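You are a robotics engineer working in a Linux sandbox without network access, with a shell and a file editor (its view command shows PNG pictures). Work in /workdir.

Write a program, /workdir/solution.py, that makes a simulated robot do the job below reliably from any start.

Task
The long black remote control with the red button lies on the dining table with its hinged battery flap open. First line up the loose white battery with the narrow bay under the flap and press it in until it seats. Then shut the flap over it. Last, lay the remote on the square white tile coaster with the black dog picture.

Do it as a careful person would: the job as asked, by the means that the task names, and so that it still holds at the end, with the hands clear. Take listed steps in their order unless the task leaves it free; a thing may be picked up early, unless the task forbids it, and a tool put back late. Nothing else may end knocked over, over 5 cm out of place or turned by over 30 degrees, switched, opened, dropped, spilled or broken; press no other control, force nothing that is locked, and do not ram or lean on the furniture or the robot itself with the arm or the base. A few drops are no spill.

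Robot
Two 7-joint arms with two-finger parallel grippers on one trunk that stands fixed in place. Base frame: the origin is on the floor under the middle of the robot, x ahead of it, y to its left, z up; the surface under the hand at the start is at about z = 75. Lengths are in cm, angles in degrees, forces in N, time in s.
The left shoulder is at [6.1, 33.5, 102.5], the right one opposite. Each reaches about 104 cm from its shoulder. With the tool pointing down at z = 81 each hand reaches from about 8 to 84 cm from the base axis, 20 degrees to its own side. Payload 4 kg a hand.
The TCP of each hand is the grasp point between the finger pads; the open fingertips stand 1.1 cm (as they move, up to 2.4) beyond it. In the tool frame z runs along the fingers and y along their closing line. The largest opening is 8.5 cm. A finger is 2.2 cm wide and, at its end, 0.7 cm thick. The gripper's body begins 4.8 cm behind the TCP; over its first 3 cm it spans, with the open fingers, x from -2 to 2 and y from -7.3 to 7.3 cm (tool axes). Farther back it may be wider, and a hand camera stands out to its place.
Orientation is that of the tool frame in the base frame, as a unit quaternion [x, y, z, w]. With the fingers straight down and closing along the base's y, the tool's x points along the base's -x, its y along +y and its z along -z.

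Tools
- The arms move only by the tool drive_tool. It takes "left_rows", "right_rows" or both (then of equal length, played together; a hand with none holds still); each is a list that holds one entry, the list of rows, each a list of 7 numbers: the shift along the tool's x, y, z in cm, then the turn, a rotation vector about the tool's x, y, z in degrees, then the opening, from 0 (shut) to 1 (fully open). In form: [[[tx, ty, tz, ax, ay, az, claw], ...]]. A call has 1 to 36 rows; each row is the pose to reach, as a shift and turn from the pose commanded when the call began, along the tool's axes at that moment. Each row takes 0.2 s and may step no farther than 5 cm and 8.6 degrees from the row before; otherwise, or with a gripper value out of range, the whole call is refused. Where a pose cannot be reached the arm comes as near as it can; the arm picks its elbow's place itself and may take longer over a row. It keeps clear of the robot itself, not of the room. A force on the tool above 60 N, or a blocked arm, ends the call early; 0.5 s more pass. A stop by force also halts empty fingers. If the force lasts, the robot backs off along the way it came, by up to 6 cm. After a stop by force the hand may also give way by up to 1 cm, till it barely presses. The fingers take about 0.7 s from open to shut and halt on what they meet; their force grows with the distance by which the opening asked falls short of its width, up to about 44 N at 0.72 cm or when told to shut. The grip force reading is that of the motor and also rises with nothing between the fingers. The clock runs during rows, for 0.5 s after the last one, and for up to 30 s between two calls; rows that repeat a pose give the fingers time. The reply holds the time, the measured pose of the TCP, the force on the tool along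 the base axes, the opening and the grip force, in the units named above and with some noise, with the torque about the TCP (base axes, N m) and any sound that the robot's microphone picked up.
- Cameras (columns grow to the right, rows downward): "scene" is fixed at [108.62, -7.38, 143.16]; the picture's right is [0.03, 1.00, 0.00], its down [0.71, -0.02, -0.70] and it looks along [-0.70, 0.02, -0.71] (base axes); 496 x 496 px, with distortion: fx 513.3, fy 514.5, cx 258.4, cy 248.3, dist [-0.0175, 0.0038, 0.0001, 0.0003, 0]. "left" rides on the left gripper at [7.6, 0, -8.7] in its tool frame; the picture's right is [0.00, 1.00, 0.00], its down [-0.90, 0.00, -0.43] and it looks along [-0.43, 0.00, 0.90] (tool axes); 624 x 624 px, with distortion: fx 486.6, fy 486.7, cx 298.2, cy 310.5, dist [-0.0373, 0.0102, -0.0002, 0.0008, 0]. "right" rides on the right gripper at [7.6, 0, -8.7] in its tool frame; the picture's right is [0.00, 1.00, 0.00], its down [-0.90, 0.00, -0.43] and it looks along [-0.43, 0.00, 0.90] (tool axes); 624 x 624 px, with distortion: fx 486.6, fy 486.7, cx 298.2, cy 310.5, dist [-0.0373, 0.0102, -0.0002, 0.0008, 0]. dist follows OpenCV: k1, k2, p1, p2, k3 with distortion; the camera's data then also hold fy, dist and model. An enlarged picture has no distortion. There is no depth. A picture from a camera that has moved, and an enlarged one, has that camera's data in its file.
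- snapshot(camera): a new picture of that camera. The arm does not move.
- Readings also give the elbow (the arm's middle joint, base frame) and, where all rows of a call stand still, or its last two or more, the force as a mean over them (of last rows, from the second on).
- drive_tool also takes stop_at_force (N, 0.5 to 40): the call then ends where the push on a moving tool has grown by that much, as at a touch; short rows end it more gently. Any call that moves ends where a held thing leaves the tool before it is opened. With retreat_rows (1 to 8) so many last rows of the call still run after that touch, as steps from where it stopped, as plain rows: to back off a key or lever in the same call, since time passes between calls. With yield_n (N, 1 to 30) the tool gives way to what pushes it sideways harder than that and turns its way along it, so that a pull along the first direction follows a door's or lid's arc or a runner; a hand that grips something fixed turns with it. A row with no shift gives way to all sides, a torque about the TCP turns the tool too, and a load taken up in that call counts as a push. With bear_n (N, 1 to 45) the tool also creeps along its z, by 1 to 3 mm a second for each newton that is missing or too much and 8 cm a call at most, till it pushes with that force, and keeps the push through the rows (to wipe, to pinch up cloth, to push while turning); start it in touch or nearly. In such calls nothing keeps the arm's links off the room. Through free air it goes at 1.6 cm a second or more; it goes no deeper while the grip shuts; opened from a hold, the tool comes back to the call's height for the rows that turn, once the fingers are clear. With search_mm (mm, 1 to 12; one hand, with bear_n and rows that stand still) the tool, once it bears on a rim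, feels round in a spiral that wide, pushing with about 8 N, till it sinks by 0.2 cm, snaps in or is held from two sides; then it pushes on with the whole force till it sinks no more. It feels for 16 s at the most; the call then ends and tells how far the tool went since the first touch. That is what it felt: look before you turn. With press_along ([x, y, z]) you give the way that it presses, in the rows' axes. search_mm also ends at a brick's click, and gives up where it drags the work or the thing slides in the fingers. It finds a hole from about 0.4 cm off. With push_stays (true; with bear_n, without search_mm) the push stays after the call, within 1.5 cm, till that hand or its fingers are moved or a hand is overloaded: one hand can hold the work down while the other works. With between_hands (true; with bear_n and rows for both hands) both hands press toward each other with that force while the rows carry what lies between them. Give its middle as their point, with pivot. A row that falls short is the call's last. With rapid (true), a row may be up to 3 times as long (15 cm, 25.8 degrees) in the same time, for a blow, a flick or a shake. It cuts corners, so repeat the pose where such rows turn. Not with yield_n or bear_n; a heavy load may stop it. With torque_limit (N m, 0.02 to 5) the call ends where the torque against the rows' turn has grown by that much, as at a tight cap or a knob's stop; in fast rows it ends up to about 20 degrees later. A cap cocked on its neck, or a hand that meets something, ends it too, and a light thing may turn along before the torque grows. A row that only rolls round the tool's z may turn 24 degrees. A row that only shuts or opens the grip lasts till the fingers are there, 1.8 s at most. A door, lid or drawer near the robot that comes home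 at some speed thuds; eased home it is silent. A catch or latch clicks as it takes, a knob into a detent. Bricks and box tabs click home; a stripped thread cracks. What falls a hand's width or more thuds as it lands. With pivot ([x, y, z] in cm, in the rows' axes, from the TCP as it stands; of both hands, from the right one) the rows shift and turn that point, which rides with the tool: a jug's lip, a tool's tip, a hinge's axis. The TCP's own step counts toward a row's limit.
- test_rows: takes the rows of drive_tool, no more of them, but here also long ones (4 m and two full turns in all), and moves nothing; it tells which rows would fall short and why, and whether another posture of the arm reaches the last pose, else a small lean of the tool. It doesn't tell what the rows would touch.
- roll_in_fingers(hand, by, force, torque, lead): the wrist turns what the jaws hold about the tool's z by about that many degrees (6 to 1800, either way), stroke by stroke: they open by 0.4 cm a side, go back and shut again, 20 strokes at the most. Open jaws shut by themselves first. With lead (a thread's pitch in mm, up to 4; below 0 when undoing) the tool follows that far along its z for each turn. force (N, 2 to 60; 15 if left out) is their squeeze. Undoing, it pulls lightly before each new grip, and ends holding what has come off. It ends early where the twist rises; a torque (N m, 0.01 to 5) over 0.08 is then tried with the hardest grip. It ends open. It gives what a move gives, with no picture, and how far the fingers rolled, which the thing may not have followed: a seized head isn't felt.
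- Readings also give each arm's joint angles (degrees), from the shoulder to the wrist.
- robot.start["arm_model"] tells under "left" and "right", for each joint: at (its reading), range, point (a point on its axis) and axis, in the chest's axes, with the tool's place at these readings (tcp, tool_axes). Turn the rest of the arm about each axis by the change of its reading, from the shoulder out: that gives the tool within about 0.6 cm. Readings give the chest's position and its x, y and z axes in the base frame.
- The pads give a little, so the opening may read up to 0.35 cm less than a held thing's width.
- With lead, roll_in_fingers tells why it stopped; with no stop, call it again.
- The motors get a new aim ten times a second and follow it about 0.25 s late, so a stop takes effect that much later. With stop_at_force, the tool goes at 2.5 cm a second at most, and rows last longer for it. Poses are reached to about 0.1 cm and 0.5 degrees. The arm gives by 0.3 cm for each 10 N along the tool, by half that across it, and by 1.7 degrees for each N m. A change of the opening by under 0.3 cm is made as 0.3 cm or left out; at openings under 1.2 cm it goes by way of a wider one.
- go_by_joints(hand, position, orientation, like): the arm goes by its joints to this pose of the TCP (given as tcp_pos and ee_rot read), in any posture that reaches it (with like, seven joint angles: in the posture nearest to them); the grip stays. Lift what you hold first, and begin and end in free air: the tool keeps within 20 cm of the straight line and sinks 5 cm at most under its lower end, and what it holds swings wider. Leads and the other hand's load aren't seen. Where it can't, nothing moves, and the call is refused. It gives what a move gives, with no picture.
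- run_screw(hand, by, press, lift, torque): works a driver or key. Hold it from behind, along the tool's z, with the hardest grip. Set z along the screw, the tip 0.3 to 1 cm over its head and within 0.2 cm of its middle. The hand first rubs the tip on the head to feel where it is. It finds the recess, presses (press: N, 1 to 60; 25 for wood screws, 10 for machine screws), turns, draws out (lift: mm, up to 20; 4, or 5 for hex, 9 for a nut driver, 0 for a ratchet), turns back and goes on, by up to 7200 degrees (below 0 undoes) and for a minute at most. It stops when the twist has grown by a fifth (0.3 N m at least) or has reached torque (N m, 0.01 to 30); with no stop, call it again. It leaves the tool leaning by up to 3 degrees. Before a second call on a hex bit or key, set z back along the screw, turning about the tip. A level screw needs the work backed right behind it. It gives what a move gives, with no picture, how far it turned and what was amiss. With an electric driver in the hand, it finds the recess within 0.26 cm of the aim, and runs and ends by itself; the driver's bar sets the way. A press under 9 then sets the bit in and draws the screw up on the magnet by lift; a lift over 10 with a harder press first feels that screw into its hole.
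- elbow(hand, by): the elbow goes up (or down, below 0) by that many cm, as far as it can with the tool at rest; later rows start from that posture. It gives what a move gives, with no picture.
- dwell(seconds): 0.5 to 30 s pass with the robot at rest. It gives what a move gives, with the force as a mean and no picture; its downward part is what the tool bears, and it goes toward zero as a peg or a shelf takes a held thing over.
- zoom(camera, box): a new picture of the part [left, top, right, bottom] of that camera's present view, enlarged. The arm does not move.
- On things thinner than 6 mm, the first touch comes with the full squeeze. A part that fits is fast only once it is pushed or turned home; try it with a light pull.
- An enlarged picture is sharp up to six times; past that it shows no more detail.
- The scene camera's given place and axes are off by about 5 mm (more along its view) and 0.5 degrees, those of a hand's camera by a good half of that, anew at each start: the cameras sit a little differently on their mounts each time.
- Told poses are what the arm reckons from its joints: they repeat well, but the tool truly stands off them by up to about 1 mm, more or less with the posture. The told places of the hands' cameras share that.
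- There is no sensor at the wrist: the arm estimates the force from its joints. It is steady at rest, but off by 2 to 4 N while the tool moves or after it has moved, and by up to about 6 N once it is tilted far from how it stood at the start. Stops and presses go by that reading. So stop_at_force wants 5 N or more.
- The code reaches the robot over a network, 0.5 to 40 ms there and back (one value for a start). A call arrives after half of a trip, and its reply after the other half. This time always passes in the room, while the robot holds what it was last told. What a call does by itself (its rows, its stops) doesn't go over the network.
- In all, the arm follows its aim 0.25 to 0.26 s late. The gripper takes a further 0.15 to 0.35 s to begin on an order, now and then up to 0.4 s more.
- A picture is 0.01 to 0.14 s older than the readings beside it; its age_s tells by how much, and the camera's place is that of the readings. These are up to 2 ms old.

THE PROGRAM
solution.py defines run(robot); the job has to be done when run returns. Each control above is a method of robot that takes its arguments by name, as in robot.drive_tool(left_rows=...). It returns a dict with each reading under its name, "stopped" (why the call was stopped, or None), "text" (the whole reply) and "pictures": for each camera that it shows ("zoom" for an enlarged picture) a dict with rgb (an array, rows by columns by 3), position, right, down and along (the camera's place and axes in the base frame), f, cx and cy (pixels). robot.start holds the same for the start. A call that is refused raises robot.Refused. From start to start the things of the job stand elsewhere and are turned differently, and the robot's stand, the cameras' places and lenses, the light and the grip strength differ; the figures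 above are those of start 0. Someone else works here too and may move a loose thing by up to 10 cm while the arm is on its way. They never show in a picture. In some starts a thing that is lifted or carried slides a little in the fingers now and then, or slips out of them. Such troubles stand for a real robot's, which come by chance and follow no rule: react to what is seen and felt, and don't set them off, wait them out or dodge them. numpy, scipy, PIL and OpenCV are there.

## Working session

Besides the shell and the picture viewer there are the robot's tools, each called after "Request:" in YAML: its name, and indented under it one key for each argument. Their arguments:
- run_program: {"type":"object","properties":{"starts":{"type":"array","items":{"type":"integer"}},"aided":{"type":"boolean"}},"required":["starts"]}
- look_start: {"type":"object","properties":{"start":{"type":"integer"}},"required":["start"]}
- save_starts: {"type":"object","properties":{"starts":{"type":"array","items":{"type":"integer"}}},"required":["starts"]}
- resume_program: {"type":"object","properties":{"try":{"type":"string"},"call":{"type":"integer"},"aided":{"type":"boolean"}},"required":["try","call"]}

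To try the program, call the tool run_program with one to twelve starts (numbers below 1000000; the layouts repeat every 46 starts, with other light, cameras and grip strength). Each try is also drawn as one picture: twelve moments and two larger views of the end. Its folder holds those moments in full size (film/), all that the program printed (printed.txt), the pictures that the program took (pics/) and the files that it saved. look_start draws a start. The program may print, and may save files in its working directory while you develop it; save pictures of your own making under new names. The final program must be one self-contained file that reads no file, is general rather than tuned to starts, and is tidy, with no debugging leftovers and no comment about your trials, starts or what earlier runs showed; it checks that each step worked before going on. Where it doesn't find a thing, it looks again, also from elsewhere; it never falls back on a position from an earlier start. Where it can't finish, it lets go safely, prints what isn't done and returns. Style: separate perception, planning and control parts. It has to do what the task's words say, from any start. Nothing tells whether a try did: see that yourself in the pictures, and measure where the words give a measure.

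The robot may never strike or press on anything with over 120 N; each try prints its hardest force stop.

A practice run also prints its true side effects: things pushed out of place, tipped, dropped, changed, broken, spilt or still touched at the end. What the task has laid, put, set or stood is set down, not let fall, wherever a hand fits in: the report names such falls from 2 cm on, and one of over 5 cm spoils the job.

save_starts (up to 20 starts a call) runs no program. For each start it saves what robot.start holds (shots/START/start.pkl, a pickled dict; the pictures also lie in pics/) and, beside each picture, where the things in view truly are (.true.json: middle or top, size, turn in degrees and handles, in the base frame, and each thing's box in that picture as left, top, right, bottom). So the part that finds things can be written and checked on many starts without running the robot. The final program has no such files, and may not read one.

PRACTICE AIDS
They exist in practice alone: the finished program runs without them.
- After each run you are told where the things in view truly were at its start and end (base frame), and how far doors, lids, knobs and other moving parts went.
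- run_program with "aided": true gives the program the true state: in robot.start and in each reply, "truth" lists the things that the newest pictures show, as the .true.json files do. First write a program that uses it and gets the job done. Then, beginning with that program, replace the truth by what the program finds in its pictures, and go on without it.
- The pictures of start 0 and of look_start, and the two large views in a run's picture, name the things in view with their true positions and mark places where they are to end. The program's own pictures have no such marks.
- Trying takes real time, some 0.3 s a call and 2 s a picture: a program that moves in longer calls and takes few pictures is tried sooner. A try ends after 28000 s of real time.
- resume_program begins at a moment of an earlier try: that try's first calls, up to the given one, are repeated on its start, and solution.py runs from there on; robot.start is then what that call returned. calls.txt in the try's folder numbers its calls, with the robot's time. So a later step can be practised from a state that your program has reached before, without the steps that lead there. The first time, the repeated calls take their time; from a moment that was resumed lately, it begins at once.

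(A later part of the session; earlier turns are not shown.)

```bash
cd /workdir && cat src/b_see.py
```

```text
# ======================================================================================
# Perception
# ======================================================================================

CELL = 0.25                              # size of a pixel in a top view
AREA_X, AREA_Y = (35.0, 110.0), (-65.0, 65.0)
CLUTTER_TOP = 16.0                       # how high over the table other things are looked for
FLAP_GUESSES = (FLAP_OPEN, 75.0, 35.0, 0.0)
COMPASS = np.array([cosd(np.arange(0, 180, 15)), sind(np.arange(0, 180, 15))])


class View:
    """One picture with its camera. For a hand's camera: also the tool's pose, its opening and the mount."""

    def __init__(self, picture, tool=None, gap=None, mount=None):
        self.rgb = picture["rgb"]
        self.origin = np.asarray(picture["position"], float) if mount is None else carry(tool, mount)
        self.axes = np.array([picture["right"], picture["down"], picture["along"]], float)
        self.focal = np.array([picture["f"], picture.get("fy", picture["f"])], float)
        self.centre = np.array([picture["cx"], picture["cy"]], float)
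        self.lens = np.zeros(5) if picture.get("dist") is None else np.asarray(picture["dist"], float)
        self.tool, self.gap = tool, gap
        self.slack = 1.0 if mount is None else 0.3      # how far a thing may be from where it shows
        palm = box((-2.2, 2.2), (-3.8, 3.8), (-8.0, -4.8))
        self.hidden = self.cover([] if tool is None else placed(finger_shape(gap) + [palm], tool),
                                 margin=0.6 if mount is None else 0.08)

    def depth(self, points):
        return np.maximum((np.asarray(points) - self.origin) @ self.axes[2], 0.3)

    def project(self, points):
        x, y = np.moveaxis((np.asarray(points) - self.origin) @ self.axes[:2].T, -1, 0) / self.depth(points)
        k1, k2, p1, p2, k3 = self.lens
        r2 = np.minimum(x * x + y * y, 1.5)
        gain = 1 + r2 * (k1 + r2 * (k2 + r2 * k3))
        bent = np.stack([x * gain + 2 * p1 * x * y + p2 * (r2 + 2 * x * x),
                         y * gain + 2 * p2 * x * y + p1 * (r2 + 2 * y * y)], -1)
        return bent * self.focal + self.centre

    def scale(self, points):
        """Pixels per cm at these points."""
        return self.focal[0] / self.depth(points)

    def cover(self, shape, margin):
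        """Mask of the pixels that a shape, grown by margin, covers."""
        mask = np.zeros(self.rgb.shape[:2], np.uint8)
        for part in shape:
            outline = cv2.convexHull(np.clip(self.project(part), -20000, 20000).astype(np.int32))
            cv2.fillConvexPoly(mask, outline, 1)
            cv2.polylines(mask, [outline], True, 1, int(2 * margin * self.scale(part).min()) + 1)
        return mask.astype(np.float32)

    def sees(self, points, hidden=None):
        blind = self.hidden if hidden is None else np.maximum(self.hidden, hidden)
        return sample(blind, self.project(points), outside=1.0) == 0

    def at(self, image, points):
        return sample(image, self.project(points))

    @cached_property
    def log_rgb(self):
        return np.log(cv2.GaussianBlur(self.rgb.astype(np.float32), (0, 0), 0.9) + 8.0)

    @cached_property
    def warmth(self):
        """High on wood, lit or in shadow; near zero on black and white things."""
        return self.log_rgb[..., 0] - self.log_rgb[..., 2]

    @cached_property
    def blackness(self):
        return -self.warmth - 0.35 * self.log_rgb[..., 0]

    @cached_property
    def whiteness(self):
        return self.log_rgb[..., 2]

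    @cached_property
    def hue(self):
        return self.log_rgb[..., 0] - self.log_rgb[..., 1]

    @cached_property
    def table_tint(self):
        """The warmth and the hue of the bare table in this picture."""
        grid = table_grid(0.0, 1.0)
        grid = grid[self.sees(grid)]
        warmth = self.at(self.warmth, grid)
        if np.sum(warmth > 0.7) < 10:
            return np.inf, 0.0
        level = max(np.percentile(warmth, 70), 0.8)
        return level, np.median(self.at(self.hue, grid)[warmth > min(level, warmth.max()) - 0.2])

    @cached_property
    def wood(self):
        """Mask of the pixels that show bare table."""
        warmth, hue = self.table_tint
        wood = (self.warmth > warmth - 0.35) & (np.abs(self.hue - hue) < 0.3) & (self.hidden == 0)
        return cv2.morphologyEx(wood.astype(np.float32), cv2.MORPH_OPEN, np.ones((5, 5)))

    @cached_property
    def redness(self):
        red, green, blue = np.moveaxis(self.log_rgb, -1, 0)
        return red - green - 0.6 * np.maximum(green - blue, 0)


def sample(image, pixels, outside=None):
    """Image values at real-valued pixel places, in any array shape."""
    flat = np.asarray(pixels).reshape(-1, 2)
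    border = {"mode": "nearest"} if outside is None else {"mode": "constant", "cval": outside}
    return ndimage.map_coordinates(image, flat[:, ::-1].T, order=1, **border).reshape(np.shape(pixels)[:-1])


def table_grid(height, cell=CELL):
    x, y = np.meshgrid(np.arange(*AREA_X, cell), np.arange(*AREA_Y, cell), indexing="ij")
    return np.stack([x, y, np.full_like(x, TABLE_Z + height)], -1)


# ---- fitting a shape's outline to the edges in a picture -----------------------------

@dataclass
class Fit:
    values: np.ndarray
    match: float                         # share of the visible outline that lies on an edge, the worst way round
    seen: float                          # share of the outline that is visible

    @property
    def quality(self):
        return self.match * self.seen ** 0.3


def outline_points(view, shape, spacing):
    """Points on a shape's outline, as weights of two corners each, with their outward normals."""
    polygons, first, second, share, normals, owner = [], [], [], [], [], []
    offset = 0
    for index, part in enumerate(shape):
        pixels = view.project(part)
        ring = cv2.convexHull(pixels.astype(np.float32), returnPoints=False)[:, 0]
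        ahead = np.roll(ring, -1)
        edges = pixels[ahead] - pixels[ring]
        lengths = np.maximum(np.linalg.norm(edges, axis=1), 1e-6)
        outward = np.c_[edges[:, 1], -edges[:, 0]] / lengths[:, None]
        polygons.append((outward, np.sum(outward * pixels[ring], axis=1)))
        ends = np.cumsum(lengths)
        count = int(np.clip(ends[-1] / (spacing * view.scale(part).mean()), 4, 400))
        walk = (np.arange(count) + 0.5) * ends[-1] / count
        edge = np.searchsorted(ends, walk)
        first.append(ring[edge] + offset)
        second.append(ahead[edge] + offset)
        share.append(1 - (ends[edge] - walk) / lengths[edge])
        normals.append(outward[edge])
        owner.append(np.full(count, index))
        offset += len(part)
    first, second, share, normals, owner = map(np.concatenate, (first, second, share, normals, owner))
    corners = np.vstack(shape)
    points = corners[first] + share[:, None] * (corners[second] - corners[first])
    beside = view.project(points) + normals * (0.15 * view.scale(points))[:, None]
    free = np.ones(len(points), bool)
    for index, (outward, limits) in enumerate(polygons):
        free &= (owner == index) | np.any(beside @ outward.T > limits, axis=1)
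    return first[free], second[free], share[free, None], normals[free]


def find_edges(image, blind, pixels, normals, reach):
    """Along each normal: where the image falls off most near the pixel, and by how much."""
    steps = np.arange(-np.ceil(reach.max()) - 3, np.ceil(reach.max()) + 4)
    places = pixels[:, None] + normals[:, None] * steps[:, None]
    profile, unseen = sample(image, places), sample(blind, places, outside=1.0) > 0
    fall = profile[:, :-4] + profile[:, 1:-3] - profile[:, 3:-1] - profile[:, 4:]
    fall = np.where(unseen[:, :-4] | unseen[:, 4:], 0.0, fall / 2)
    steps = steps[2:-2]
    score = np.minimum(fall, 0.5 + 0.3 * fall) * np.exp(-0.5 * (steps / reach[:, None]) ** 2)
    peak = (fall[:, 1:-1] >= fall[:, :-2]) & (fall[:, 1:-1] >= fall[:, 2:]) & (np.abs(steps[1:-1]) <= reach[:, None])
    best = np.argmax(np.where(peak, score[:, 1:-1], -1.0), axis=1) + 1
    rows = np.arange(len(pixels))
    before, top, after = (fall[rows, best + k] for k in (-1, 0, 1))
    fine = np.clip(0.5 * (after - before) / np.maximum(2 * top - before - after, 1e-6), -0.5, 0.5)
    return steps[best] + fine, np.where(peak[rows, best - 1], top, 0.0)


def fit_outline(view, image, shape_of, guess, doubt, reach, hidden=None, spacing=0.3):
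    """Adjust the values behind shape_of until the shape's outline runs where the image falls off.

    doubt says how far each value may be off, reach how far (cm) to search for edges at first.
    """
    guess, doubt = np.array(guess, float), np.array(doubt, float)
    values, fit = guess.copy(), Fit(guess, 0.0, 0.0)
    blind = view.hidden if hidden is None else np.maximum(view.hidden, hidden)
    for width in np.geomspace(reach, 0.15, 4).repeat(2):
        first, second, share, normals = outline_points(view, shape_of(values), spacing)

        def points_at(trial):
            corners = np.vstack(shape_of(trial))
            return corners[first] + share * (corners[second] - corners[first])

        points = points_at(values)
        pixels, scale, seen = view.project(points), view.scale(points), view.sees(points, blind)
        if seen.sum() < 8:
            return Fit(values, 0.0, 0.0)
        span = np.maximum(width * scale, 2.5)
        offset, contrast = find_edges(image, blind, pixels, normals, span)
        slopes = np.stack([np.sum((view.project(points_at(values + nudge)) - pixels) * normals, axis=1) / 0.01
                           for nudge in np.diag(0.01 * doubt)], axis=1) / scale[:, None]
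        trust = seen * np.clip(contrast / 0.25, 0, 1) ** 2
        step = np.zeros(len(values))
        for _ in range(4):
            miss = (offset / scale - slopes @ step) / (0.3 * span / scale)
            weight = trust / (1 + miss ** 2) / (0.3 * span / scale) ** 2
            step = np.linalg.solve(slopes.T @ (slopes * weight[:, None]) + np.eye(len(values)),
                                   slopes.T @ (weight * offset / scale) - (values - guess) / doubt)
        values = values + step * doubt
        on_edge = (contrast > 0.12) & (np.abs(offset - slopes @ step * scale) < np.maximum(0.1 * scale, 1.5))
        facing = np.abs(normals[seen] @ COMPASS) ** 3
        fit = Fit(values, float(np.min(on_edge[seen] @ facing / (facing.sum(axis=0) + 0.5))), float(seen.mean()))
    return fit


def fit_thing(view, thing, reach, doubt=None, hidden=None):
    """Refine the fields of a thing that doubt names. Returns the thing and its fit."""
    doubt = doubt or {"x": 2.0, "y": 2.0, "yaw": 20.0}
    image = view.blackness if isinstance(thing, Remote) else view.whiteness

    def changed(values):
        return replace(thing, **dict(zip(doubt, map(float, values))))

    fit = fit_outline(view, image, lambda values: changed(values).shape, [getattr(thing, name) for name in doubt],
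                      list(doubt.values()), reach, hidden, spacing=0.15 if isinstance(thing, Battery) else 0.3)
    return changed(fit.values), fit


def camera_mount(view):
    """Where a hand's camera truly sits in the tool frame, judged by the open pads; None if they are not clear."""
    view.hidden = view.cover(placed(finger_shape(view.gap)[2:], view.tool), margin=0.1)
    light = cv2.GaussianBlur(view.rgb[..., 0].astype(np.float32), (0, 0), 0.9)
    fit = fit_outline(view, -2 * light / light.mean(), lambda off: placed(pad_shape(view.gap), view.tool @ frame(-off)),
                      np.zeros(3), (0.5, 0.5, 0.5), 0.8, spacing=0.08)
    return carry(inverse(view.tool), view.origin) + fit.values if fit.match > 0.6 else None


# ---- finding the three things ----------------------------------------------------------

def peaks(score, radius, count):
    """Indices of the highest local maxima of a map."""
    top = (score == ndimage.maximum_filter(score, size=2 * radius + 1)) & (score > 0)
    spots = np.argwhere(top)
    return spots[np.argsort(-score[top])[:count]]


def bright_rectangles(view, length, width, height, hidden, count):
    """Likely places (x, y, yaw) of a bright rectangle that lies at this height over the table."""
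    grid = table_grid(height)
    white = cv2.GaussianBlur(view.at(view.whiteness, grid), (0, 0), 0.8)
    seen = cv2.erode(view.sees(grid, hidden).astype(np.float32), np.ones((3, 3)))
    rise = np.stack(np.gradient(white))
    rise *= seen / np.maximum(np.linalg.norm(rise, axis=0), 0.12)
    size = int(np.hypot(length, width) / 2 / CELL) + 2
    yaws = np.arange(0, 90 if length == width else 180, 7.5)
    scores = []
    for yaw in yaws:
        kernel = np.zeros((2, 2 * size + 1, 2 * size + 1), np.float32)
        for side, (out, span) in enumerate([(length, width), (width, length)] * 2):
            normal, along = (np.array([cosd(a), sind(a)]) for a in (yaw + 90 * side, yaw + 90 * side + 90))
            for step in np.arange(-span / 2 + CELL / 2, span / 2, CELL):
                i, j = np.round((normal * out / 2 + along * step) / CELL).astype(int) + size
                kernel[:, i, j] -= normal * CELL / (2 * (length + width))
        scores.append(sum(cv2.filter2D(rise[k], -1, kernel[k], borderType=cv2.BORDER_CONSTANT) for k in (0, 1)))
    best = np.max(scores, axis=0)
    return [(*grid[i, j, :2], yaws[np.argmax([score[i, j] for score in scores])])
            for i, j in peaks(best - 0.2, 8, count)]


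def patch(pose, xs, ys, z, count=9):
    """A grid of points on a level rectangle in a thing's frame."""
    return carry(pose, box(np.linspace(*xs, count), np.linspace(*ys, count), (z,)))


REMOTE_FACE = np.vstack([patch(np.eye(4), (-3, 3), (-3.3, 5.0), 2.0), patch(np.eye(4), (-3, 3), (-8.2, -4.5), 0.4, 5)])


def looks_white(view, inside, around, hidden):
    """Are the points inside brighter in blue and less warm than those around them?"""
    inside, around = inside[view.sees(inside, hidden)], around[view.sees(around, hidden)]
    if len(inside) < 10 or len(around) < 10:
        return False
    return (np.percentile(view.at(view.whiteness, inside), 60) > np.percentile(view.at(view.whiteness, around), 40) + 0.4
            and np.median(view.at(view.warmth, inside)) < 0.65)


def is_battery(view, battery, fit, hidden=None):
    inside = patch(battery.pose, (-2.0, 2.0), (-0.25, 0.25), 0.2)
    around = patch(battery.pose, (-4.0, 4.0), (-2.5, 2.5), -BATTERY_RADIUS)
    return fit.match > 0.7 and fit.seen > 0.55 and looks_white(view, inside, around, hidden)


def is_coaster(view, coaster, fit, hidden=None):
    inside = patch(coaster.pose, (-4.3, 4.3), (-4.3, 4.3), COASTER_HEIGHT, 15)
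    if fit.match < 0.65 or fit.seen < 0.3 or not looks_white(view, inside, patch(coaster.pose, (-9, 9), (-9, 9), 0), hidden):
        return False
    middle = patch(coaster.pose, (-2.5, 2.5), (-2.5, 2.5), COASTER_HEIGHT, 15)
    seen = view.sees(middle, hidden)
    white = np.percentile(view.at(view.whiteness, inside[view.sees(inside, hidden)]), 70)
    return seen.mean() < 0.7 or np.mean(view.at(view.whiteness, middle[seen]) < white - 0.25) > 0.1


def is_remote(view, remote, fit, hidden=None):
    inside = carry(remote.pose, REMOTE_FACE)
    inside = inside[view.sees(inside, hidden)]
    return fit.match > 0.45 and fit.seen > 0.25 and np.sum(view.at(view.wood, inside)) <= 0.1 * len(inside)


def battery_candidates(view, hidden):
    for x, y, yaw in bright_rectangles(view, BATTERY_LENGTH, 2 * BATTERY_RADIUS, BATTERY_RADIUS, hidden, 5):
        battery, fit = fit_thing(view, Battery(x, y, yaw), 0.6, hidden=hidden)
        if is_battery(view, battery, fit, hidden):
            yield battery, fit


def coaster_candidates(view, hidden, expected=None):
    guesses = [Coaster(*place) for place in bright_rectangles(view, COASTER_SIDE, COASTER_SIDE, COASTER_HEIGHT, hidden, 4)]
    for guess in guesses + ([expected] if expected else []):
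        coaster, fit = fit_thing(view, guess, 1.0 + view.slack, hidden=hidden)
        if is_coaster(view, coaster, fit, hidden):
            yield coaster, fit


def remote_candidates(view, base=0.0):
    """Start from small red spots, find the way the black body runs from there, then fit its outline."""
    grid = table_grid(base + RED_BUTTON[2])
    red = view.at(view.redness, grid) * view.sees(grid)
    spots = cv2.GaussianBlur(red, (0, 0), 2.0) - cv2.GaussianBlur(red, (0, 0), 6.0)
    yaws = np.arange(0.0, 360.0, 5.0)
    for i, j in peaks(spots - 0.12, 8, 4):
        guesses = [Remote(*(grid[i, j] - carry(turn(Z, yaw), RED_BUTTON))[:2], yaw, 0.0, base) for yaw in yaws]
        points = np.array([carry(guess.pose, REMOTE_FACE) for guess in guesses])
        black = np.where(view.sees(points), np.clip(view.at(view.blackness, points), -2.4, -1.7), -2.0).mean(axis=1)
        crests = np.flatnonzero(black == ndimage.maximum_filter1d(black, 9, mode="wrap"))
        for k, flap in itertools.product(crests[np.argsort(-black[crests])[:2]], FLAP_GUESSES):
            remote, fit = fit_remote(view, replace(guesses[k], flap=flap), 1.2)
            if is_remote(view, remote, fit) and np.linalg.norm(carry(remote.pose, RED_BUTTON) - grid[i, j]) < 1.2:
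                yield remote, fit


def fit_remote(view, remote, reach, hidden=None):
    found, fit = fit_thing(view, remote, reach, {"x": 2.0, "y": 2.0, "yaw": 20.0, "flap": 5.0}, hidden)
    return replace(found, flap=float(np.clip(found.flap, 0.0, 125.0))), fit


def refind_remote(view, remote, hidden=None):
    """The remote's exact pose in a close view, if it still lies about where it did."""
    found, fit = fit_remote(view, remote, 1.0, hidden)
    if not is_remote(view, found, fit, hidden) or apart(found, remote) > 1.8 or abs(wrap(found.yaw - remote.yaw)) > 10:
        raise Trouble("the remote control is not where it was")
    return found


def refind_battery(view, battery):
    """The battery's exact pose in a close view, if it still lies about where it did."""
    found, fit = fit_thing(view, battery, 1.2, {"x": 2.0, "y": 2.0, "yaw": 20.0})
    if not is_battery(view, found, fit) or apart(found, battery) > 1.8:
        raise Trouble("the battery is not where it was")
    return found


def battery_in_bay(view, remote):
    """Does a close view show the battery lying lengthwise in the bay?"""
    x, y, z = carry(remote.pose, SEAT)
    seated = Battery(x, y, remote.yaw, z - TABLE_Z - BATTERY_RADIUS)
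    found, fit = fit_thing(view, seated, 0.8, {"x": 1.0, "y": 1.0, "yaw": 10.0, "base": 0.4})
    u, v, _ = carry(inverse(seated.pose), found.pose[:3, 3])
    return fit.match > 0.45 and fit.seen > 0.4 and abs(u) < 0.7 and abs(v) < 1.0 and abs(wrap(found.yaw - remote.yaw)) < 15


def with_polarity(view, battery):
    """The battery turned so that its x points to the plus end, judged by the end that faces the camera."""
    if carry(inverse(battery.pose), view.origin)[0] < 0:
        battery = replace(battery, yaw=wrap(battery.yaw + 180))
    return battery if nub_contrast(view, battery) > 0.5 else replace(battery, yaw=wrap(battery.yaw + 180))


def nub_contrast(view, battery):
    """How much the middle of the end toward the battery's x stands out from the rest of that end."""
    def colour(radii, out):
        ring = [[BATTERY_LENGTH / 2 + out, r * cosd(a), r * sind(a)] for r in radii for a in range(0, 360, 30)]
        return np.stack([view.at(view.log_rgb[..., k], carry(battery.pose, ring)) for k in range(3)], -1)

    face = np.median(colour((0.42, 0.52), 0.0), axis=0)
    return float(np.percentile(np.linalg.norm(colour((0.05, 0.12, 0.2), 0.06) - face, axis=1), 70))


def battery_in_hand(view, grasp):
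    """Refine the held battery's pose in the tool frame. The pads leave it free only in their own plane."""
    def pose_of(values):
        return frame((values[0], 0.0, values[1])) @ grasp @ frame(axis=inverse(grasp)[:3, 1], angle=values[2])

    def shape_of(values):
        return placed(BATTERY_SHAPE, view.tool @ pose_of(values))

    blue = np.exp(view.whiteness)
    image = 2.5 * blue / np.median(view.at(blue, np.vstack(shape_of(np.zeros(3))) * 0.8 + 0.2 * carry(view.tool, grasp[:3, 3])))
    fit = fit_outline(view, image, shape_of, np.zeros(3), (0.8, 0.005, 0.1), 0.5, spacing=0.08)
    if fit.match < 0.85:
        fits = [fit_outline(view, image, shape_of, (slid, 0.0, 0.0), (0.8, 0.25, 6.0), 0.7, spacing=0.08)
                for slid in (0.0, -0.8, 0.8)]
        fit = max(fits + [fit], key=lambda fit: fit.match)
    return pose_of(fit.values), fit


# ---- the table and what else stands on it ----------------------------------------------

def table_inland(views):
    """Map, in cells of 1 cm, of how far each place lies inside the table's edge."""
    grid = table_grid(0.0, 1.0)
    bare = np.any([view.sees(grid) & (view.at(view.wood, grid) > 0.5) & (view.at(view.warmth, grid) > view.table_tint[0] - 0.2)
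                   for view in views if view.tool is not None], axis=0)
    labels, count = ndimage.label(ndimage.binary_opening(bare, np.ones((5, 5))))
    top = np.zeros(bare.shape, np.uint8)
    if count:
        largest = labels == np.argmax(np.bincount(labels.ravel())[1:]) + 1
        cv2.fillConvexPoly(top, cv2.convexHull(np.argwhere(largest)[:, ::-1].astype(np.int32)), 1)
    return ndimage.distance_transform_edt(top) - ndimage.distance_transform_edt(1 - top)


def on_map(chart, points):
    return sample(chart, (np.asarray(points)[..., :2] - (AREA_X[0], AREA_Y[0]))[..., ::-1])


def find_clutter(views, inland, things):
    """Points filling all else on the table: the space that no view sees through, built up from the table."""
    grid = table_grid(0.0, 1.0)[inland > 2.0]
    space = grid + np.arange(0.5, CLUTTER_TOP)[:, None, None] * Z
    clear, foreign = np.zeros((2,) + space.shape[:2], bool)
    for view in views:
        pixels, wood = view.project(space), view.wood
        shrink = 2 * int(0.6 * view.slack * view.scale(grid).mean()) + 1
        known = view.cover([part for thing in things for part in thing.shape], view.slack + 0.5)
        clear |= sample(cv2.erode(wood, np.ones((shrink, shrink))), pixels, outside=0.0) > 0.5
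        if view.tool is not None:
            foreign |= view.sees(space, known) & (sample(wood, pixels) < 0.5)
    solid = np.logical_and.accumulate(~clear, axis=0) & np.logical_or.accumulate(foreign[::-1], axis=0)[::-1]
    return space[solid & foreign[0]]


@dataclass(frozen=True)
class Scene:
    remote: Remote
    battery: Battery                     # None once it is in the bay
    coaster: Coaster
    clutter: np.ndarray
    inland: np.ndarray

    @property
    def on_coaster(self):
        return apart(self.remote, self.coaster) < 2.0


def most_likely(views, candidates, accept=lambda thing: True):
    found = [(fit.quality - 0.25 * view.slack, thing) for view in views for thing, fit in candidates(view) if accept(thing)]
    return max(found, key=lambda entry: entry[0])[1] if found else None


def find_remote(views, inland, base=0.0):
    """The best fit of the remote; the flap's angle is the one that suits all views together."""
    remote = most_likely(views, lambda view: remote_candidates(view, base),
                         lambda thing: on_map(inland, thing.pose[:3, 3]) > -8.0)
    if remote is None:
        return None
    trials = [[(view, *fit_remote(view, replace(remote, flap=flap), 0.6 + view.slack)) for view in views]
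              for flap in FLAP_GUESSES]
    fits = max(trials, key=lambda trial: sum(fit.match * fit.seen for _, _, fit in trial))
    return max(fits, key=lambda entry: entry[2].quality - 0.25 * entry[0].slack)[1]


def find_coaster(views, remote, expected=None):
    return most_likely(views, lambda view: coaster_candidates(view, view.cover(remote.shape, view.slack), expected))


def read_scene(views, battery_loose, earlier=None):
    """The scene that these views show together. Raises Trouble where a thing is missing."""
    inland = table_inland(views)
    remote = find_remote(views, inland)
    if remote is None:
        raise Trouble("the remote control is not in sight")
    coaster = find_coaster(views, remote, earlier and earlier.coaster)
    if coaster is None:
        raise Trouble("the coaster is not in sight")
    if apart(remote, coaster) < COASTER_SIDE / 2:
        remote = find_remote(views, inland, COASTER_HEIGHT) or remote
    battery = None
    if battery_loose:
        battery = most_likely(views, lambda view: battery_candidates(view, view.cover(coaster.shape, view.slack)),
                              lambda thing: on_map(inland, thing.pose[:3, 3]) > -1.0)
        if battery is None:
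            raise Trouble("the battery is not in sight")
    things = [thing for thing in (remote, battery, coaster) if thing]
    return Scene(remote, battery, coaster, find_clutter(views, inland, things), inland)
```

```bash
cd /workdir && cat src/c_plan.py
```

```text
# ======================================================================================
# Planning
# ======================================================================================

APPROACH = 9.0                           # a grip is looked at from this far back along the fingers
LEAST_ROOM, AMPLE_ROOM = 0.6, 2.5        # clearance that is needed, and that is enough
EASY = 0.8                               # most strain at a place of our own choosing
BATTERY_BITE = 0.3                       # how far the fingertips go below the battery's axis
BAY_LEAN = 15.0                          # the hand leans away from the open flap by this much
BATTERY_IN_BAY = frame(SEAT, X, BAY_LEAN)
BATTERY_BY_BAY = shifted(BATTERY_IN_BAY, (0.0, -2.2, 2.8))


class Arm:
    """What an arm can reach, from its model."""

    def __init__(self, start, name):
        model = start["arm_model"][name]
        shoulder, elbow, wrist = np.array(model["point"])[[1, 3, 5]]
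        self.name = name
        self.shoulder = np.asarray(start["chest position"]) + shoulder @ np.asarray(start["chest axes"])
        self.upper, self.fore, self.hand = (np.linalg.norm(b - a) for a, b in
                                            ((shoulder, elbow), (elbow, wrist), (wrist, model["tcp"])))
        self.span = self.upper + self.fore - 1.5
        self.roll_sign = -np.sign(np.dot(model["axis"][6], np.asarray(model["tool_axes"])[2]))

    def to_wrist(self, tools):
        return tools[..., :3, 3] - self.hand * tools[..., :3, 2] - self.shoulder

    def azimuth(self, tools):
        line = self.to_wrist(tools)
        return np.degrees(np.arctan2(line[..., 1], line[..., 0]))

    def roll(self, tools):
        """How far the hand is rolled from having its camera on the far side; about what the last joint reads."""
        x, z = tools[..., :3, 0], tools[..., :3, 2]
        level = x + x[..., 2:] / (1 - z[..., 2:]) * (z - Z)
        return wrap(np.degrees(np.arctan2(level[..., 1], level[..., 0])) - self.azimuth(tools))

    def heading(self, tools):
        return self.azimuth(tools) + self.roll(tools)

    def strain(self, tools):
        """0 for a comfortable pose, 1 at the limit of the arm's stretch, roll, wrist bend or reach across the body."""
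        line = self.to_wrist(tools)
        stretch = np.linalg.norm(line, axis=-1)
        fold = np.arccos(np.clip((stretch ** 2 + self.fore ** 2 - self.upper ** 2) / (2 * stretch * self.fore), -1, 1))
        pitch, azimuth = np.arcsin(line[..., 2] / stretch) - fold, np.radians(self.azimuth(tools))
        forearm = np.stack([np.cos(pitch) * np.cos(azimuth), np.cos(pitch) * np.sin(azimuth), np.sin(pitch)], -1)
        bend = np.degrees(np.arccos(np.clip(np.sum(forearm * tools[..., :3, 2], axis=-1), -1, 1)))
        across = -np.sign(self.shoulder[1]) * np.degrees(azimuth)
        return np.maximum(0.0, np.max([1 + (stretch - self.span) / 8, (40 - stretch) / 10, (across - 25) / 45,
                                       (np.abs(self.roll(tools)) - 70) / 70, (bend - 80) / 25], axis=0))

    def within_reach(self, tool):
        """The pose drawn in toward the shoulder as far as needed."""
        line = self.to_wrist(tool)
        excess = max(0.0, 1 - np.sqrt(self.span ** 2 - line[2] ** 2) / np.hypot(*line[:2]))
        return shifted(tool, -excess * line * (1, 1, 0))

    def blend(self, a, b, shares, turned=None, roll=None):
        """Poses part way from a to b, turning the way round that the wrist allows."""
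        first = self.azimuth(a) + (self.roll(a) if roll is None else roll)
        last = self.heading(b)
        swing_a, swing_b = (Rotation.from_matrix(pointing(0, heading)[:3, :3].T @ tool[:3, :3]).as_rotvec(degrees=True)
                            for tool, heading in ((a, first), (b, last)))
        return [pointing(a[:3, 3] + share * (b[:3, 3] - a[:3, 3]), first + part * (last - first))
                @ turn(swing_a + part * (swing_b - swing_a), 1.0)
                for share, part in zip(shares, shares if turned is None else turned)]

    def path(self, waypoints, step, angle, roll=None):
        """Poses through the waypoints, after the first, at most step cm and about angle degrees apart."""
        poses = []
        for a, b in zip(waypoints, waypoints[1:]):
            probe = [a] + self.blend(a, b, np.arange(1, 9) / 8, roll=roll)
            swept = 8 * max(turned_by(p, q) for p, q in zip(probe, probe[1:]))
            count = max(1, int(np.ceil(max(np.linalg.norm(b[:3, 3] - a[:3, 3]) / step, swept / angle))))
            poses += self.blend(a, b, np.arange(1, count + 1) / count, roll=roll)
            roll = None
        return poses


def turned_by(a, b):
    return np.degrees(np.arccos(np.clip((np.trace(a[:3, :3].T @ b[:3, :3]) - 1) / 2, -1, 1)))


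@lru_cache(maxsize=None)
def gripper_cloud(gap):
    parts = gripper_shape(gap)
    return np.vstack([cloud(parts[:6], 0.4), cloud(parts[6:], 1.0)])


def nearest(tree, points, radius=0.0):
    """Least clearance, up to AMPLE_ROOM, between the points and balls of this radius round those of a tree."""
    far = AMPLE_ROOM + radius
    if tree.n:
        points = points[np.all((points > tree.mins - far) & (points < tree.maxes + far), axis=1)]
    if not tree.n or not len(points):
        return AMPLE_ROOM
    return min(far, tree.query(points, distance_upper_bound=far)[0].min()) - radius


def cramped(room):
    """Cost of a small clearance."""
    return (1 - room / AMPLE_ROOM) ** 2 * 2


# ---- ways to hold and press the things -------------------------------------------------

@dataclass(frozen=True, eq=False)
class Grip:
    name: tuple
    hold: np.ndarray                     # the tool in the thing's frame
    opening: float
    width: float
    lift: float                          # how high the thing is carried; 0 to drag it
    cost: float


def body_grips(flap):
    """Across the remote's width, upright or slanted from either end, wherever the flap leaves room."""
    own = cKDTree(cloud(remote_shape(flap), 0.3))
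    for along, heading, tilt in itertools.product((1.0, 3.0, 5.0, 6.5, -2.3), (90, -90), (0, 15, 30, 42, 54)):
        hold = backed(pointing((0.0, along, 0.35 + 1.1 * sind(tilt)), heading, tilt), fingertip(REMOTE_WIDTH))
        hand = np.vstack([carry(backed(hold, back), gripper_cloud(FULL_GAP)) for back in (-0.45, 1.5, 3.5, 6.0)])
        if nearest(own, hand[np.abs(hand[:, 0]) < 4.1]) > 0.8:
            yield Grip(("body", along, heading, tilt), hold, FULL_GAP, REMOTE_WIDTH, 2.5,
                       0.06 * abs(along - 1.0) + 0.012 * tilt)


def flap_grips(flap):
    """A pinch on the open flap's side, to draw in a remote whose body is out of reach."""
    for side, slant in itertools.product((1, -1), (25, 35, 45) if flap > 100 else ()):
        hold = np.eye(4)
        fingers, closing = np.array([side * sind(slant), cosd(slant), 0.0]), -side * Z
        hold[:3] = np.c_[np.cross(closing, fingers), closing, fingers, (-1.5 * side, -3.2, -0.75)]
        yield Grip(("flap", side, slant), backed(flap_frame(flap) @ hold, fingertip(1.7)), 4.3, 1.7, 0.0, 1.5)


@lru_cache(maxsize=None)
def remote_grips(flap):
    return [*body_grips(flap), *flap_grips(flap)]


def battery_grip(heading, tilt=0, lean=0):
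    """Upright grips suit the bay; slanted ones only serve to fetch the battery."""
    drop = BATTERY_BITE - 1.1 * sind(tilt) + (0.1 if tilt else 0.0)
    hold = turn(X, lean) @ backed(pointing(-drop * Z, heading, tilt), fingertip(1.4))
    return Grip(("battery", heading, tilt, lean), hold, 2.2 if lean else 2.8, 2 * BATTERY_RADIUS, 2.0,
                0.02 * tilt + 0.05 * abs(lean))


def end_look(end, out, heading, tilt):
    """The open hand in the battery's frame, with its camera this far out from the middle and looking down at one end."""
    hold = turn(Z, end) @ pointing((out, 0.0, 19.0), heading, tilt) @ frame(-CAMERA)
    return Grip(("look", end, out, heading, tilt), hold, FULL_GAP, 0.0, 0.0, 0.03 * (14 - out) + 0.004 * tilt)


END_LOOKS = [end_look(end, out, *way) for end in (0, 180) for out in (8, 11, 14) for way in ((0, 0), (180, 45), (180, 60))]
UPRIGHT_GRIPS = [battery_grip(heading) for heading in (0, 180)]
BATTERY_GRIPS = [battery_grip(*choice) for choice in itertools.product((0, 180), (0, 20, 35, 50), (0, 15, -15))]


def flap_push(angle, heading):
    """The shut hand in the remote's frame, with the edge of its fingertips on the flap at this angle."""
    return backed(pointing(carry(flap_frame(angle), (0.0, -4.2, 0.0)) + (0.0, 1.1, 0.1), heading), fingertip(0.0))


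def behind_flap(heading):
    return backed(pointing((0.0, 2.0, 5.8), heading), fingertip(0.0))


def battery_push(height, heading):
    """The shut hand in the remote's frame, with its fingertips at this height over the bay."""
    return backed(pointing((0.0, SEAT[1] - 0.2, height), heading), fingertip(0.0))


def pressing_poses(heading):
    return np.array([shifted(behind_flap(heading), 5 * Z), behind_flap(heading), flap_push(60, heading),
                     flap_push(0, heading), battery_push(1.8, heading), battery_push(10.0, heading)])


def bay_poses(grip):
    return np.array([BATTERY_BY_BAY @ grip.hold, BATTERY_IN_BAY @ grip.hold, backed(BATTERY_IN_BAY @ grip.hold, 6.0)])


# ---- choosing the hand, the grip, the place and the way --------------------------------

@dataclass(frozen=True)
class Plan:
    arm: Arm
    grip: Grip
    route: list                          # tool poses from the grip on
    goal: object = None                  # the thing as it is to lie


class Planner:
    """Plans for one scene. Each kind of plan comes as a series, the cheapest first."""

    def __init__(self, arms, scene, failures):
        self.arms, self.scene, self.failures = arms, scene, failures
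        things = {"remote": scene.remote, "battery": scene.battery, "coaster": scene.coaster}
        self.trees = {name: cKDTree(cloud(thing.shape, 0.4) if thing else np.zeros((0, 3))) for name, thing in things.items()}
        self.trees["clutter"] = cKDTree(scene.clutter)

    def room(self, tool, points, ignore):
        """Clearance of points that ride with the tool, from all but the things named."""
        points = carry(tool, points)
        return min(nearest(tree, points, 0.5 if name == "clutter" else 0.0)
                   for name, tree in self.trees.items() if name not in ignore)

    def hand_room(self, tool, gap, ignore):
        """Clearance of the hand on its way down to a pose."""
        way = [backed(tool, back) for back in (0, 2, 5, APPROACH)] + [shifted(backed(tool, APPROACH), 5 * Z)]
        return min(self.room(pose, gripper_cloud(gap), ignore) for pose in way)

    def grasps(self, thing, grips, ignore):
        """(cost, arm, grip) for each grip that an arm can take on the thing as it lies."""
        options = []
        for arm, grip in itertools.product(self.arms, grips):
            tool = thing.pose @ grip.hold
            strain = arm.strain(np.array([tool, backed(tool, 4.0)])).max()
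            room = self.hand_room(tool, grip.opening, ignore) if strain <= 1 else 0.0
            if room >= LEAST_ROOM:
                options.append((grip.cost + strain ** 2 + cramped(room) + self.failures[arm.name, grip.name], arm, grip))
        return sorted(options, key=lambda option: option[0])

    def route(self, arm, start, end, lifts, points, ignore):
        """A low way between two tool poses: straight if that is clear, else round or over. (cost, poses) or None."""
        line = (end[:3, 3] - start[:3, 3]) * (1, 1, 0)
        sideways = np.cross(Z, line) / max(np.linalg.norm(line), 1e-6)
        bends = [(0.5, 0.5, 0), (0.6, 0.0, 0), (1.0, 0.0, 0), (0.4, 1.0, 0)]
        bends += [(share, turned, side * aside) for aside in (6, 12, 18) for side in (1, -1)
                  for share, turned in ((0.5, 0.5), (0.8, 1.0), (0.3, 0.0))]
        best = None
        for lift, (share, turned, aside) in itertools.product(lifts, bends):
            cost = 0.25 * (lift - lifts[0]) + 0.03 * abs(aside) + 0.1 * abs(share - turned)
            if best and cost >= best[0] - 0.05:
                continue
            first, last = (shifted(pose, max(0.0, start[2, 3] + lift - pose[2, 3]) * Z) for pose in (start, end))
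            middle = shifted(arm.blend(first, last, [share], [turned])[0], aside * sideways)
            poses = arm.path([first, middle, last, end], 2.0, 12.0)
            if arm.strain(np.array(poses)).max() > 1.03 or on_map(self.scene.inland, middle[:3, 3]) < 2.0 and aside:
                continue
            rooms = np.array(list(itertools.takewhile(lambda room: room >= LEAST_ROOM,
                                                      (self.room(pose, points, ignore) for pose in poses))))
            cost += 0.15 * cramped(rooms).sum()
            if len(rooms) == len(poses) and (best is None or cost < best[0]):
                best = cost, [start, first, middle, last, end]
        return best

    def transfers(self, name, thing, grips, goals, costs):
        """Plans that carry a thing to one of the goals."""
        poses = np.array([goal.pose for goal in goals]).reshape(-1, 4, 4)
        options = []
        for cost, arm, grip in self.grasps(thing, grips, {name}):
            start, ends = thing.pose @ grip.hold, poses @ grip.hold
            strain = arm.strain(ends)
            effort = (np.linalg.norm(poses[:, :2, 3] - thing.pose[:2, 3], axis=1) * 0.015
                      + np.abs(arm.heading(ends) - arm.heading(start)) * 0.003) * (1 if grip.lift else 3)
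            total = np.where(strain <= 1, cost + costs + strain ** 2 + effort, np.inf)
            options += [(total[k], arm, grip, goals[k]) for k in np.argsort(total)[:30:3] if np.isfinite(total[k])]
        plans = []
        for cost, arm, grip, goal in sorted(options, key=lambda option: option[0])[:80]:
            while plans and plans[0][0] < cost + 0.3:
                yield plans.pop(0)[1]
            ignore = {name, "coaster"} if goal.base or thing.base else {name}
            end = goal.pose @ grip.hold
            if self.hand_room(end, grip.opening, ignore) < LEAST_ROOM:
                continue
            load = carry(inverse(thing.pose @ grip.hold), self.trees[name].data)
            lift = grip.lift + max(0.0, goal.base - thing.base)
            way = self.route(arm, thing.pose @ grip.hold, end, (lift, lift + 2.0) if grip.lift else (0.0,),
                             np.vstack([gripper_cloud(grip.width), load]), ignore)
            if way:
                plans = sorted(plans + [(cost + way[0], Plan(arm, grip, way[1], goal))], key=lambda entry: entry[0])
        yield from (plan for _, plan in plans)

    def battery_looks(self):
        """Plans that bring a hand's camera to where it sees an end of the battery."""
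        battery = self.scene.battery
        for _, arm, grip in self.grasps(battery, END_LOOKS, {"battery"}):
            tool = battery.pose @ grip.hold
            sight = np.linspace(carry(tool, CAMERA), battery.pose[:3, 3], 60)[:-7]
            if self.room(np.eye(4), sight, {"battery", "coaster"}) > 0.5:
                yield Plan(arm, grip, [tool])

    def supported(self, remote):
        """Does the remote lie flat on the table, with table under the places that get pressed?"""
        return remote.base == 0 and on_map(self.scene.inland, carry(remote.pose, SEAT - 2 * Y)) > 0.5

    def insertions(self):
        """Plans that take the battery to the bay, with its plus end to the plus contact."""
        remote, battery = self.scene.remote, self.scene.battery
        if not self.supported(remote) or nearest(self.trees["coaster"], self.trees["remote"].data) < 0.3:
            return
        for _, arm, grip in self.grasps(battery, UPRIGHT_GRIPS, {"battery"}):
            if self.bay_is_free(remote, arm, grip):
                start, (beside, seated, _) = battery.pose @ grip.hold, remote.pose @ bay_poses(grip)
                load = carry(inverse(grip.hold), cloud(BATTERY_SHAPE))
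                way = self.route(arm, start, beside, (3.0, 6.0, 9.0), np.vstack([gripper_cloud(grip.width), load]), {"battery"})
                if way:
                    yield Plan(arm, grip, way[1] + [seated])

    def bay_is_free(self, remote, arm, grip):
        tools = remote.pose @ bay_poses(grip)
        return arm.strain(tools).max() <= 1 and all(
            self.room(tool, gripper_cloud(2.2), {"battery", "remote"}) >= LEAST_ROOM for tool in tools[:3])

    def presses(self, remote=None):
        """Plans that bring a shut hand upright over the bay and the flap."""
        remote = remote or self.scene.remote
        options = []
        for arm, heading in itertools.product(self.arms if self.supported(remote) else (), (90, -90)):
            tools, grip = remote.pose @ pressing_poses(heading), Grip(("press", heading), behind_flap(heading), 0, 0, 0, 0)
            strain = arm.strain(tools).max()
            if strain <= 1 and min(self.room(tool, gripper_cloud(0.0), {"battery", "remote", "coaster"}) for tool in tools) >= LEAST_ROOM:
                options.append((strain + self.failures[arm.name, grip.name], Plan(arm, grip, list(tools), heading)))
        return [plan for _, plan in sorted(options, key=lambda option: option[0])]

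    def layings(self):
        """Plans that lay the remote on the middle of the coaster."""
        remote, goals = self.scene.remote, self.on_coaster()
        grips = [grip for grip in remote_grips(round(remote.flap, -1)) if grip.lift]
        return self.transfers("remote", remote, grips, goals, np.zeros(len(goals)))

    def on_coaster(self):
        coaster = self.scene.coaster
        return [replace(self.scene.remote, x=coaster.x, y=coaster.y, yaw=yaw, base=COASTER_HEIGHT) for yaw in range(0, 360, 10)]

    def free_places(self, thing, outline, margins, yaw_step):
        """Places on the bare table for a thing with this outline, with a cost for lying near anything."""
        grid = table_grid(0.5, 1.0)
        room = self.scene.inland - 2.0
        for name, margin in margins.items():
            if self.trees[name].n:
                flat = cKDTree(self.trees[name].data[:, :2])
                room = np.minimum(room, flat.query(grid[..., :2], distance_upper_bound=20.0)[0].clip(0, 20) - margin)
        spots = grid[::2, ::2][room[::2, ::2] > 0]
        spots = spots[np.min([np.linalg.norm(spots - arm.shoulder, axis=1) - arm.span for arm in self.arms], axis=0) < 12]
        goals, costs = [], []
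        for yaw in range(0, 360, yaw_step):
            least = on_map(room, spots[:, None] + carry(turn(Z, yaw), outline)).min(axis=1)
            goals += [replace(thing, x=x, y=y, yaw=yaw, base=0.0) for x, y, _ in spots[least > 0]]
            costs += list(0.1 * np.maximum(0, 4 - least[least > 0]))
        return goals, np.array(costs)

    def remote_moves(self, to_insert, to_shut):
        """Plans that move the remote to where the steps still to come can be done, or else nearer to there."""
        remote, battery = self.scene.remote, self.scene.battery
        outline = patch(np.eye(4), (-REMOTE_WIDTH / 2, REMOTE_WIDTH / 2), (-REMOTE_LENGTH / 2, REMOTE_LENGTH / 2), 0, 5)
        goals, costs = self.free_places(remote, outline, {"clutter": 4.0, "battery": 5.0, "coaster": 2.5}, 15)
        poses = np.array([goal.pose for goal in goals]).reshape(-1, 1, 4, 4)

        def least_strain(choices):
            strain = np.min([arm.strain(poses @ holds).max(axis=1) + cost for arm, holds, cost in choices]
                            or [np.zeros(len(goals))], axis=0)
            return np.where(strain <= EASY, strain ** 2, 3 + np.minimum(strain, 4) / 2)

        ends = np.array([goal.pose for goal in self.on_coaster()])
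        finals = [(arm, grip.hold[None], grip.cost) for arm, grip in itertools.product(self.arms, remote_grips(0))
                  if grip.cost < 0.5 and arm.strain(ends @ grip.hold).min() <= EASY]
        costs = costs + least_strain(finals) * (0.5 if to_shut else 1.0)
        if to_shut:
            costs += least_strain([(arm, pressing_poses(heading)[[0, 3]], 0.0) for arm in self.arms for heading in (90, -90)])
        if to_insert:
            picks = self.grasps(battery, UPRIGHT_GRIPS, {"battery", "remote"})
            costs += least_strain([(arm, bay_poses(grip), 0.0) for _, arm, grip in picks])
            bays = poses[:, 0] @ BATTERY_BY_BAY
            toward = (battery.pose[:3, 3] - bays[:, :3, 3]) * (1, 1, 0)
            costs += 0.025 * np.linalg.norm(toward, axis=1) + 0.03 * np.maximum(0, np.sum(toward * poses[:, 0, :3, 1], axis=1))
        same = np.array([apart(goal, remote) < 3 and abs(wrap(goal.yaw - remote.yaw)) < 20 for goal in goals], bool)
        return self.transfers("remote", remote, remote_grips(round(remote.flap / 3) * 3), goals, np.where(same, np.inf, costs))

    def battery_moves(self):
        """Plans that move the battery to where an upright hand can take it."""
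        battery = self.scene.battery
        outline = patch(np.eye(4), (-2.5, 2.5), (-0.7, 0.7), 0, 2)
        goals, costs = self.free_places(battery, outline, {"clutter": 7.0, "remote": 6.0, "coaster": 4.0}, 30)
        poses = np.array([goal.pose for goal in goals]).reshape(-1, 4, 4)
        strain = np.min([arm.strain(poses @ grip.hold) for arm in self.arms for grip in UPRIGHT_GRIPS], axis=0)
        return self.transfers("battery", battery, BATTERY_GRIPS, goals, np.where(strain <= EASY, costs + strain, np.inf))
```

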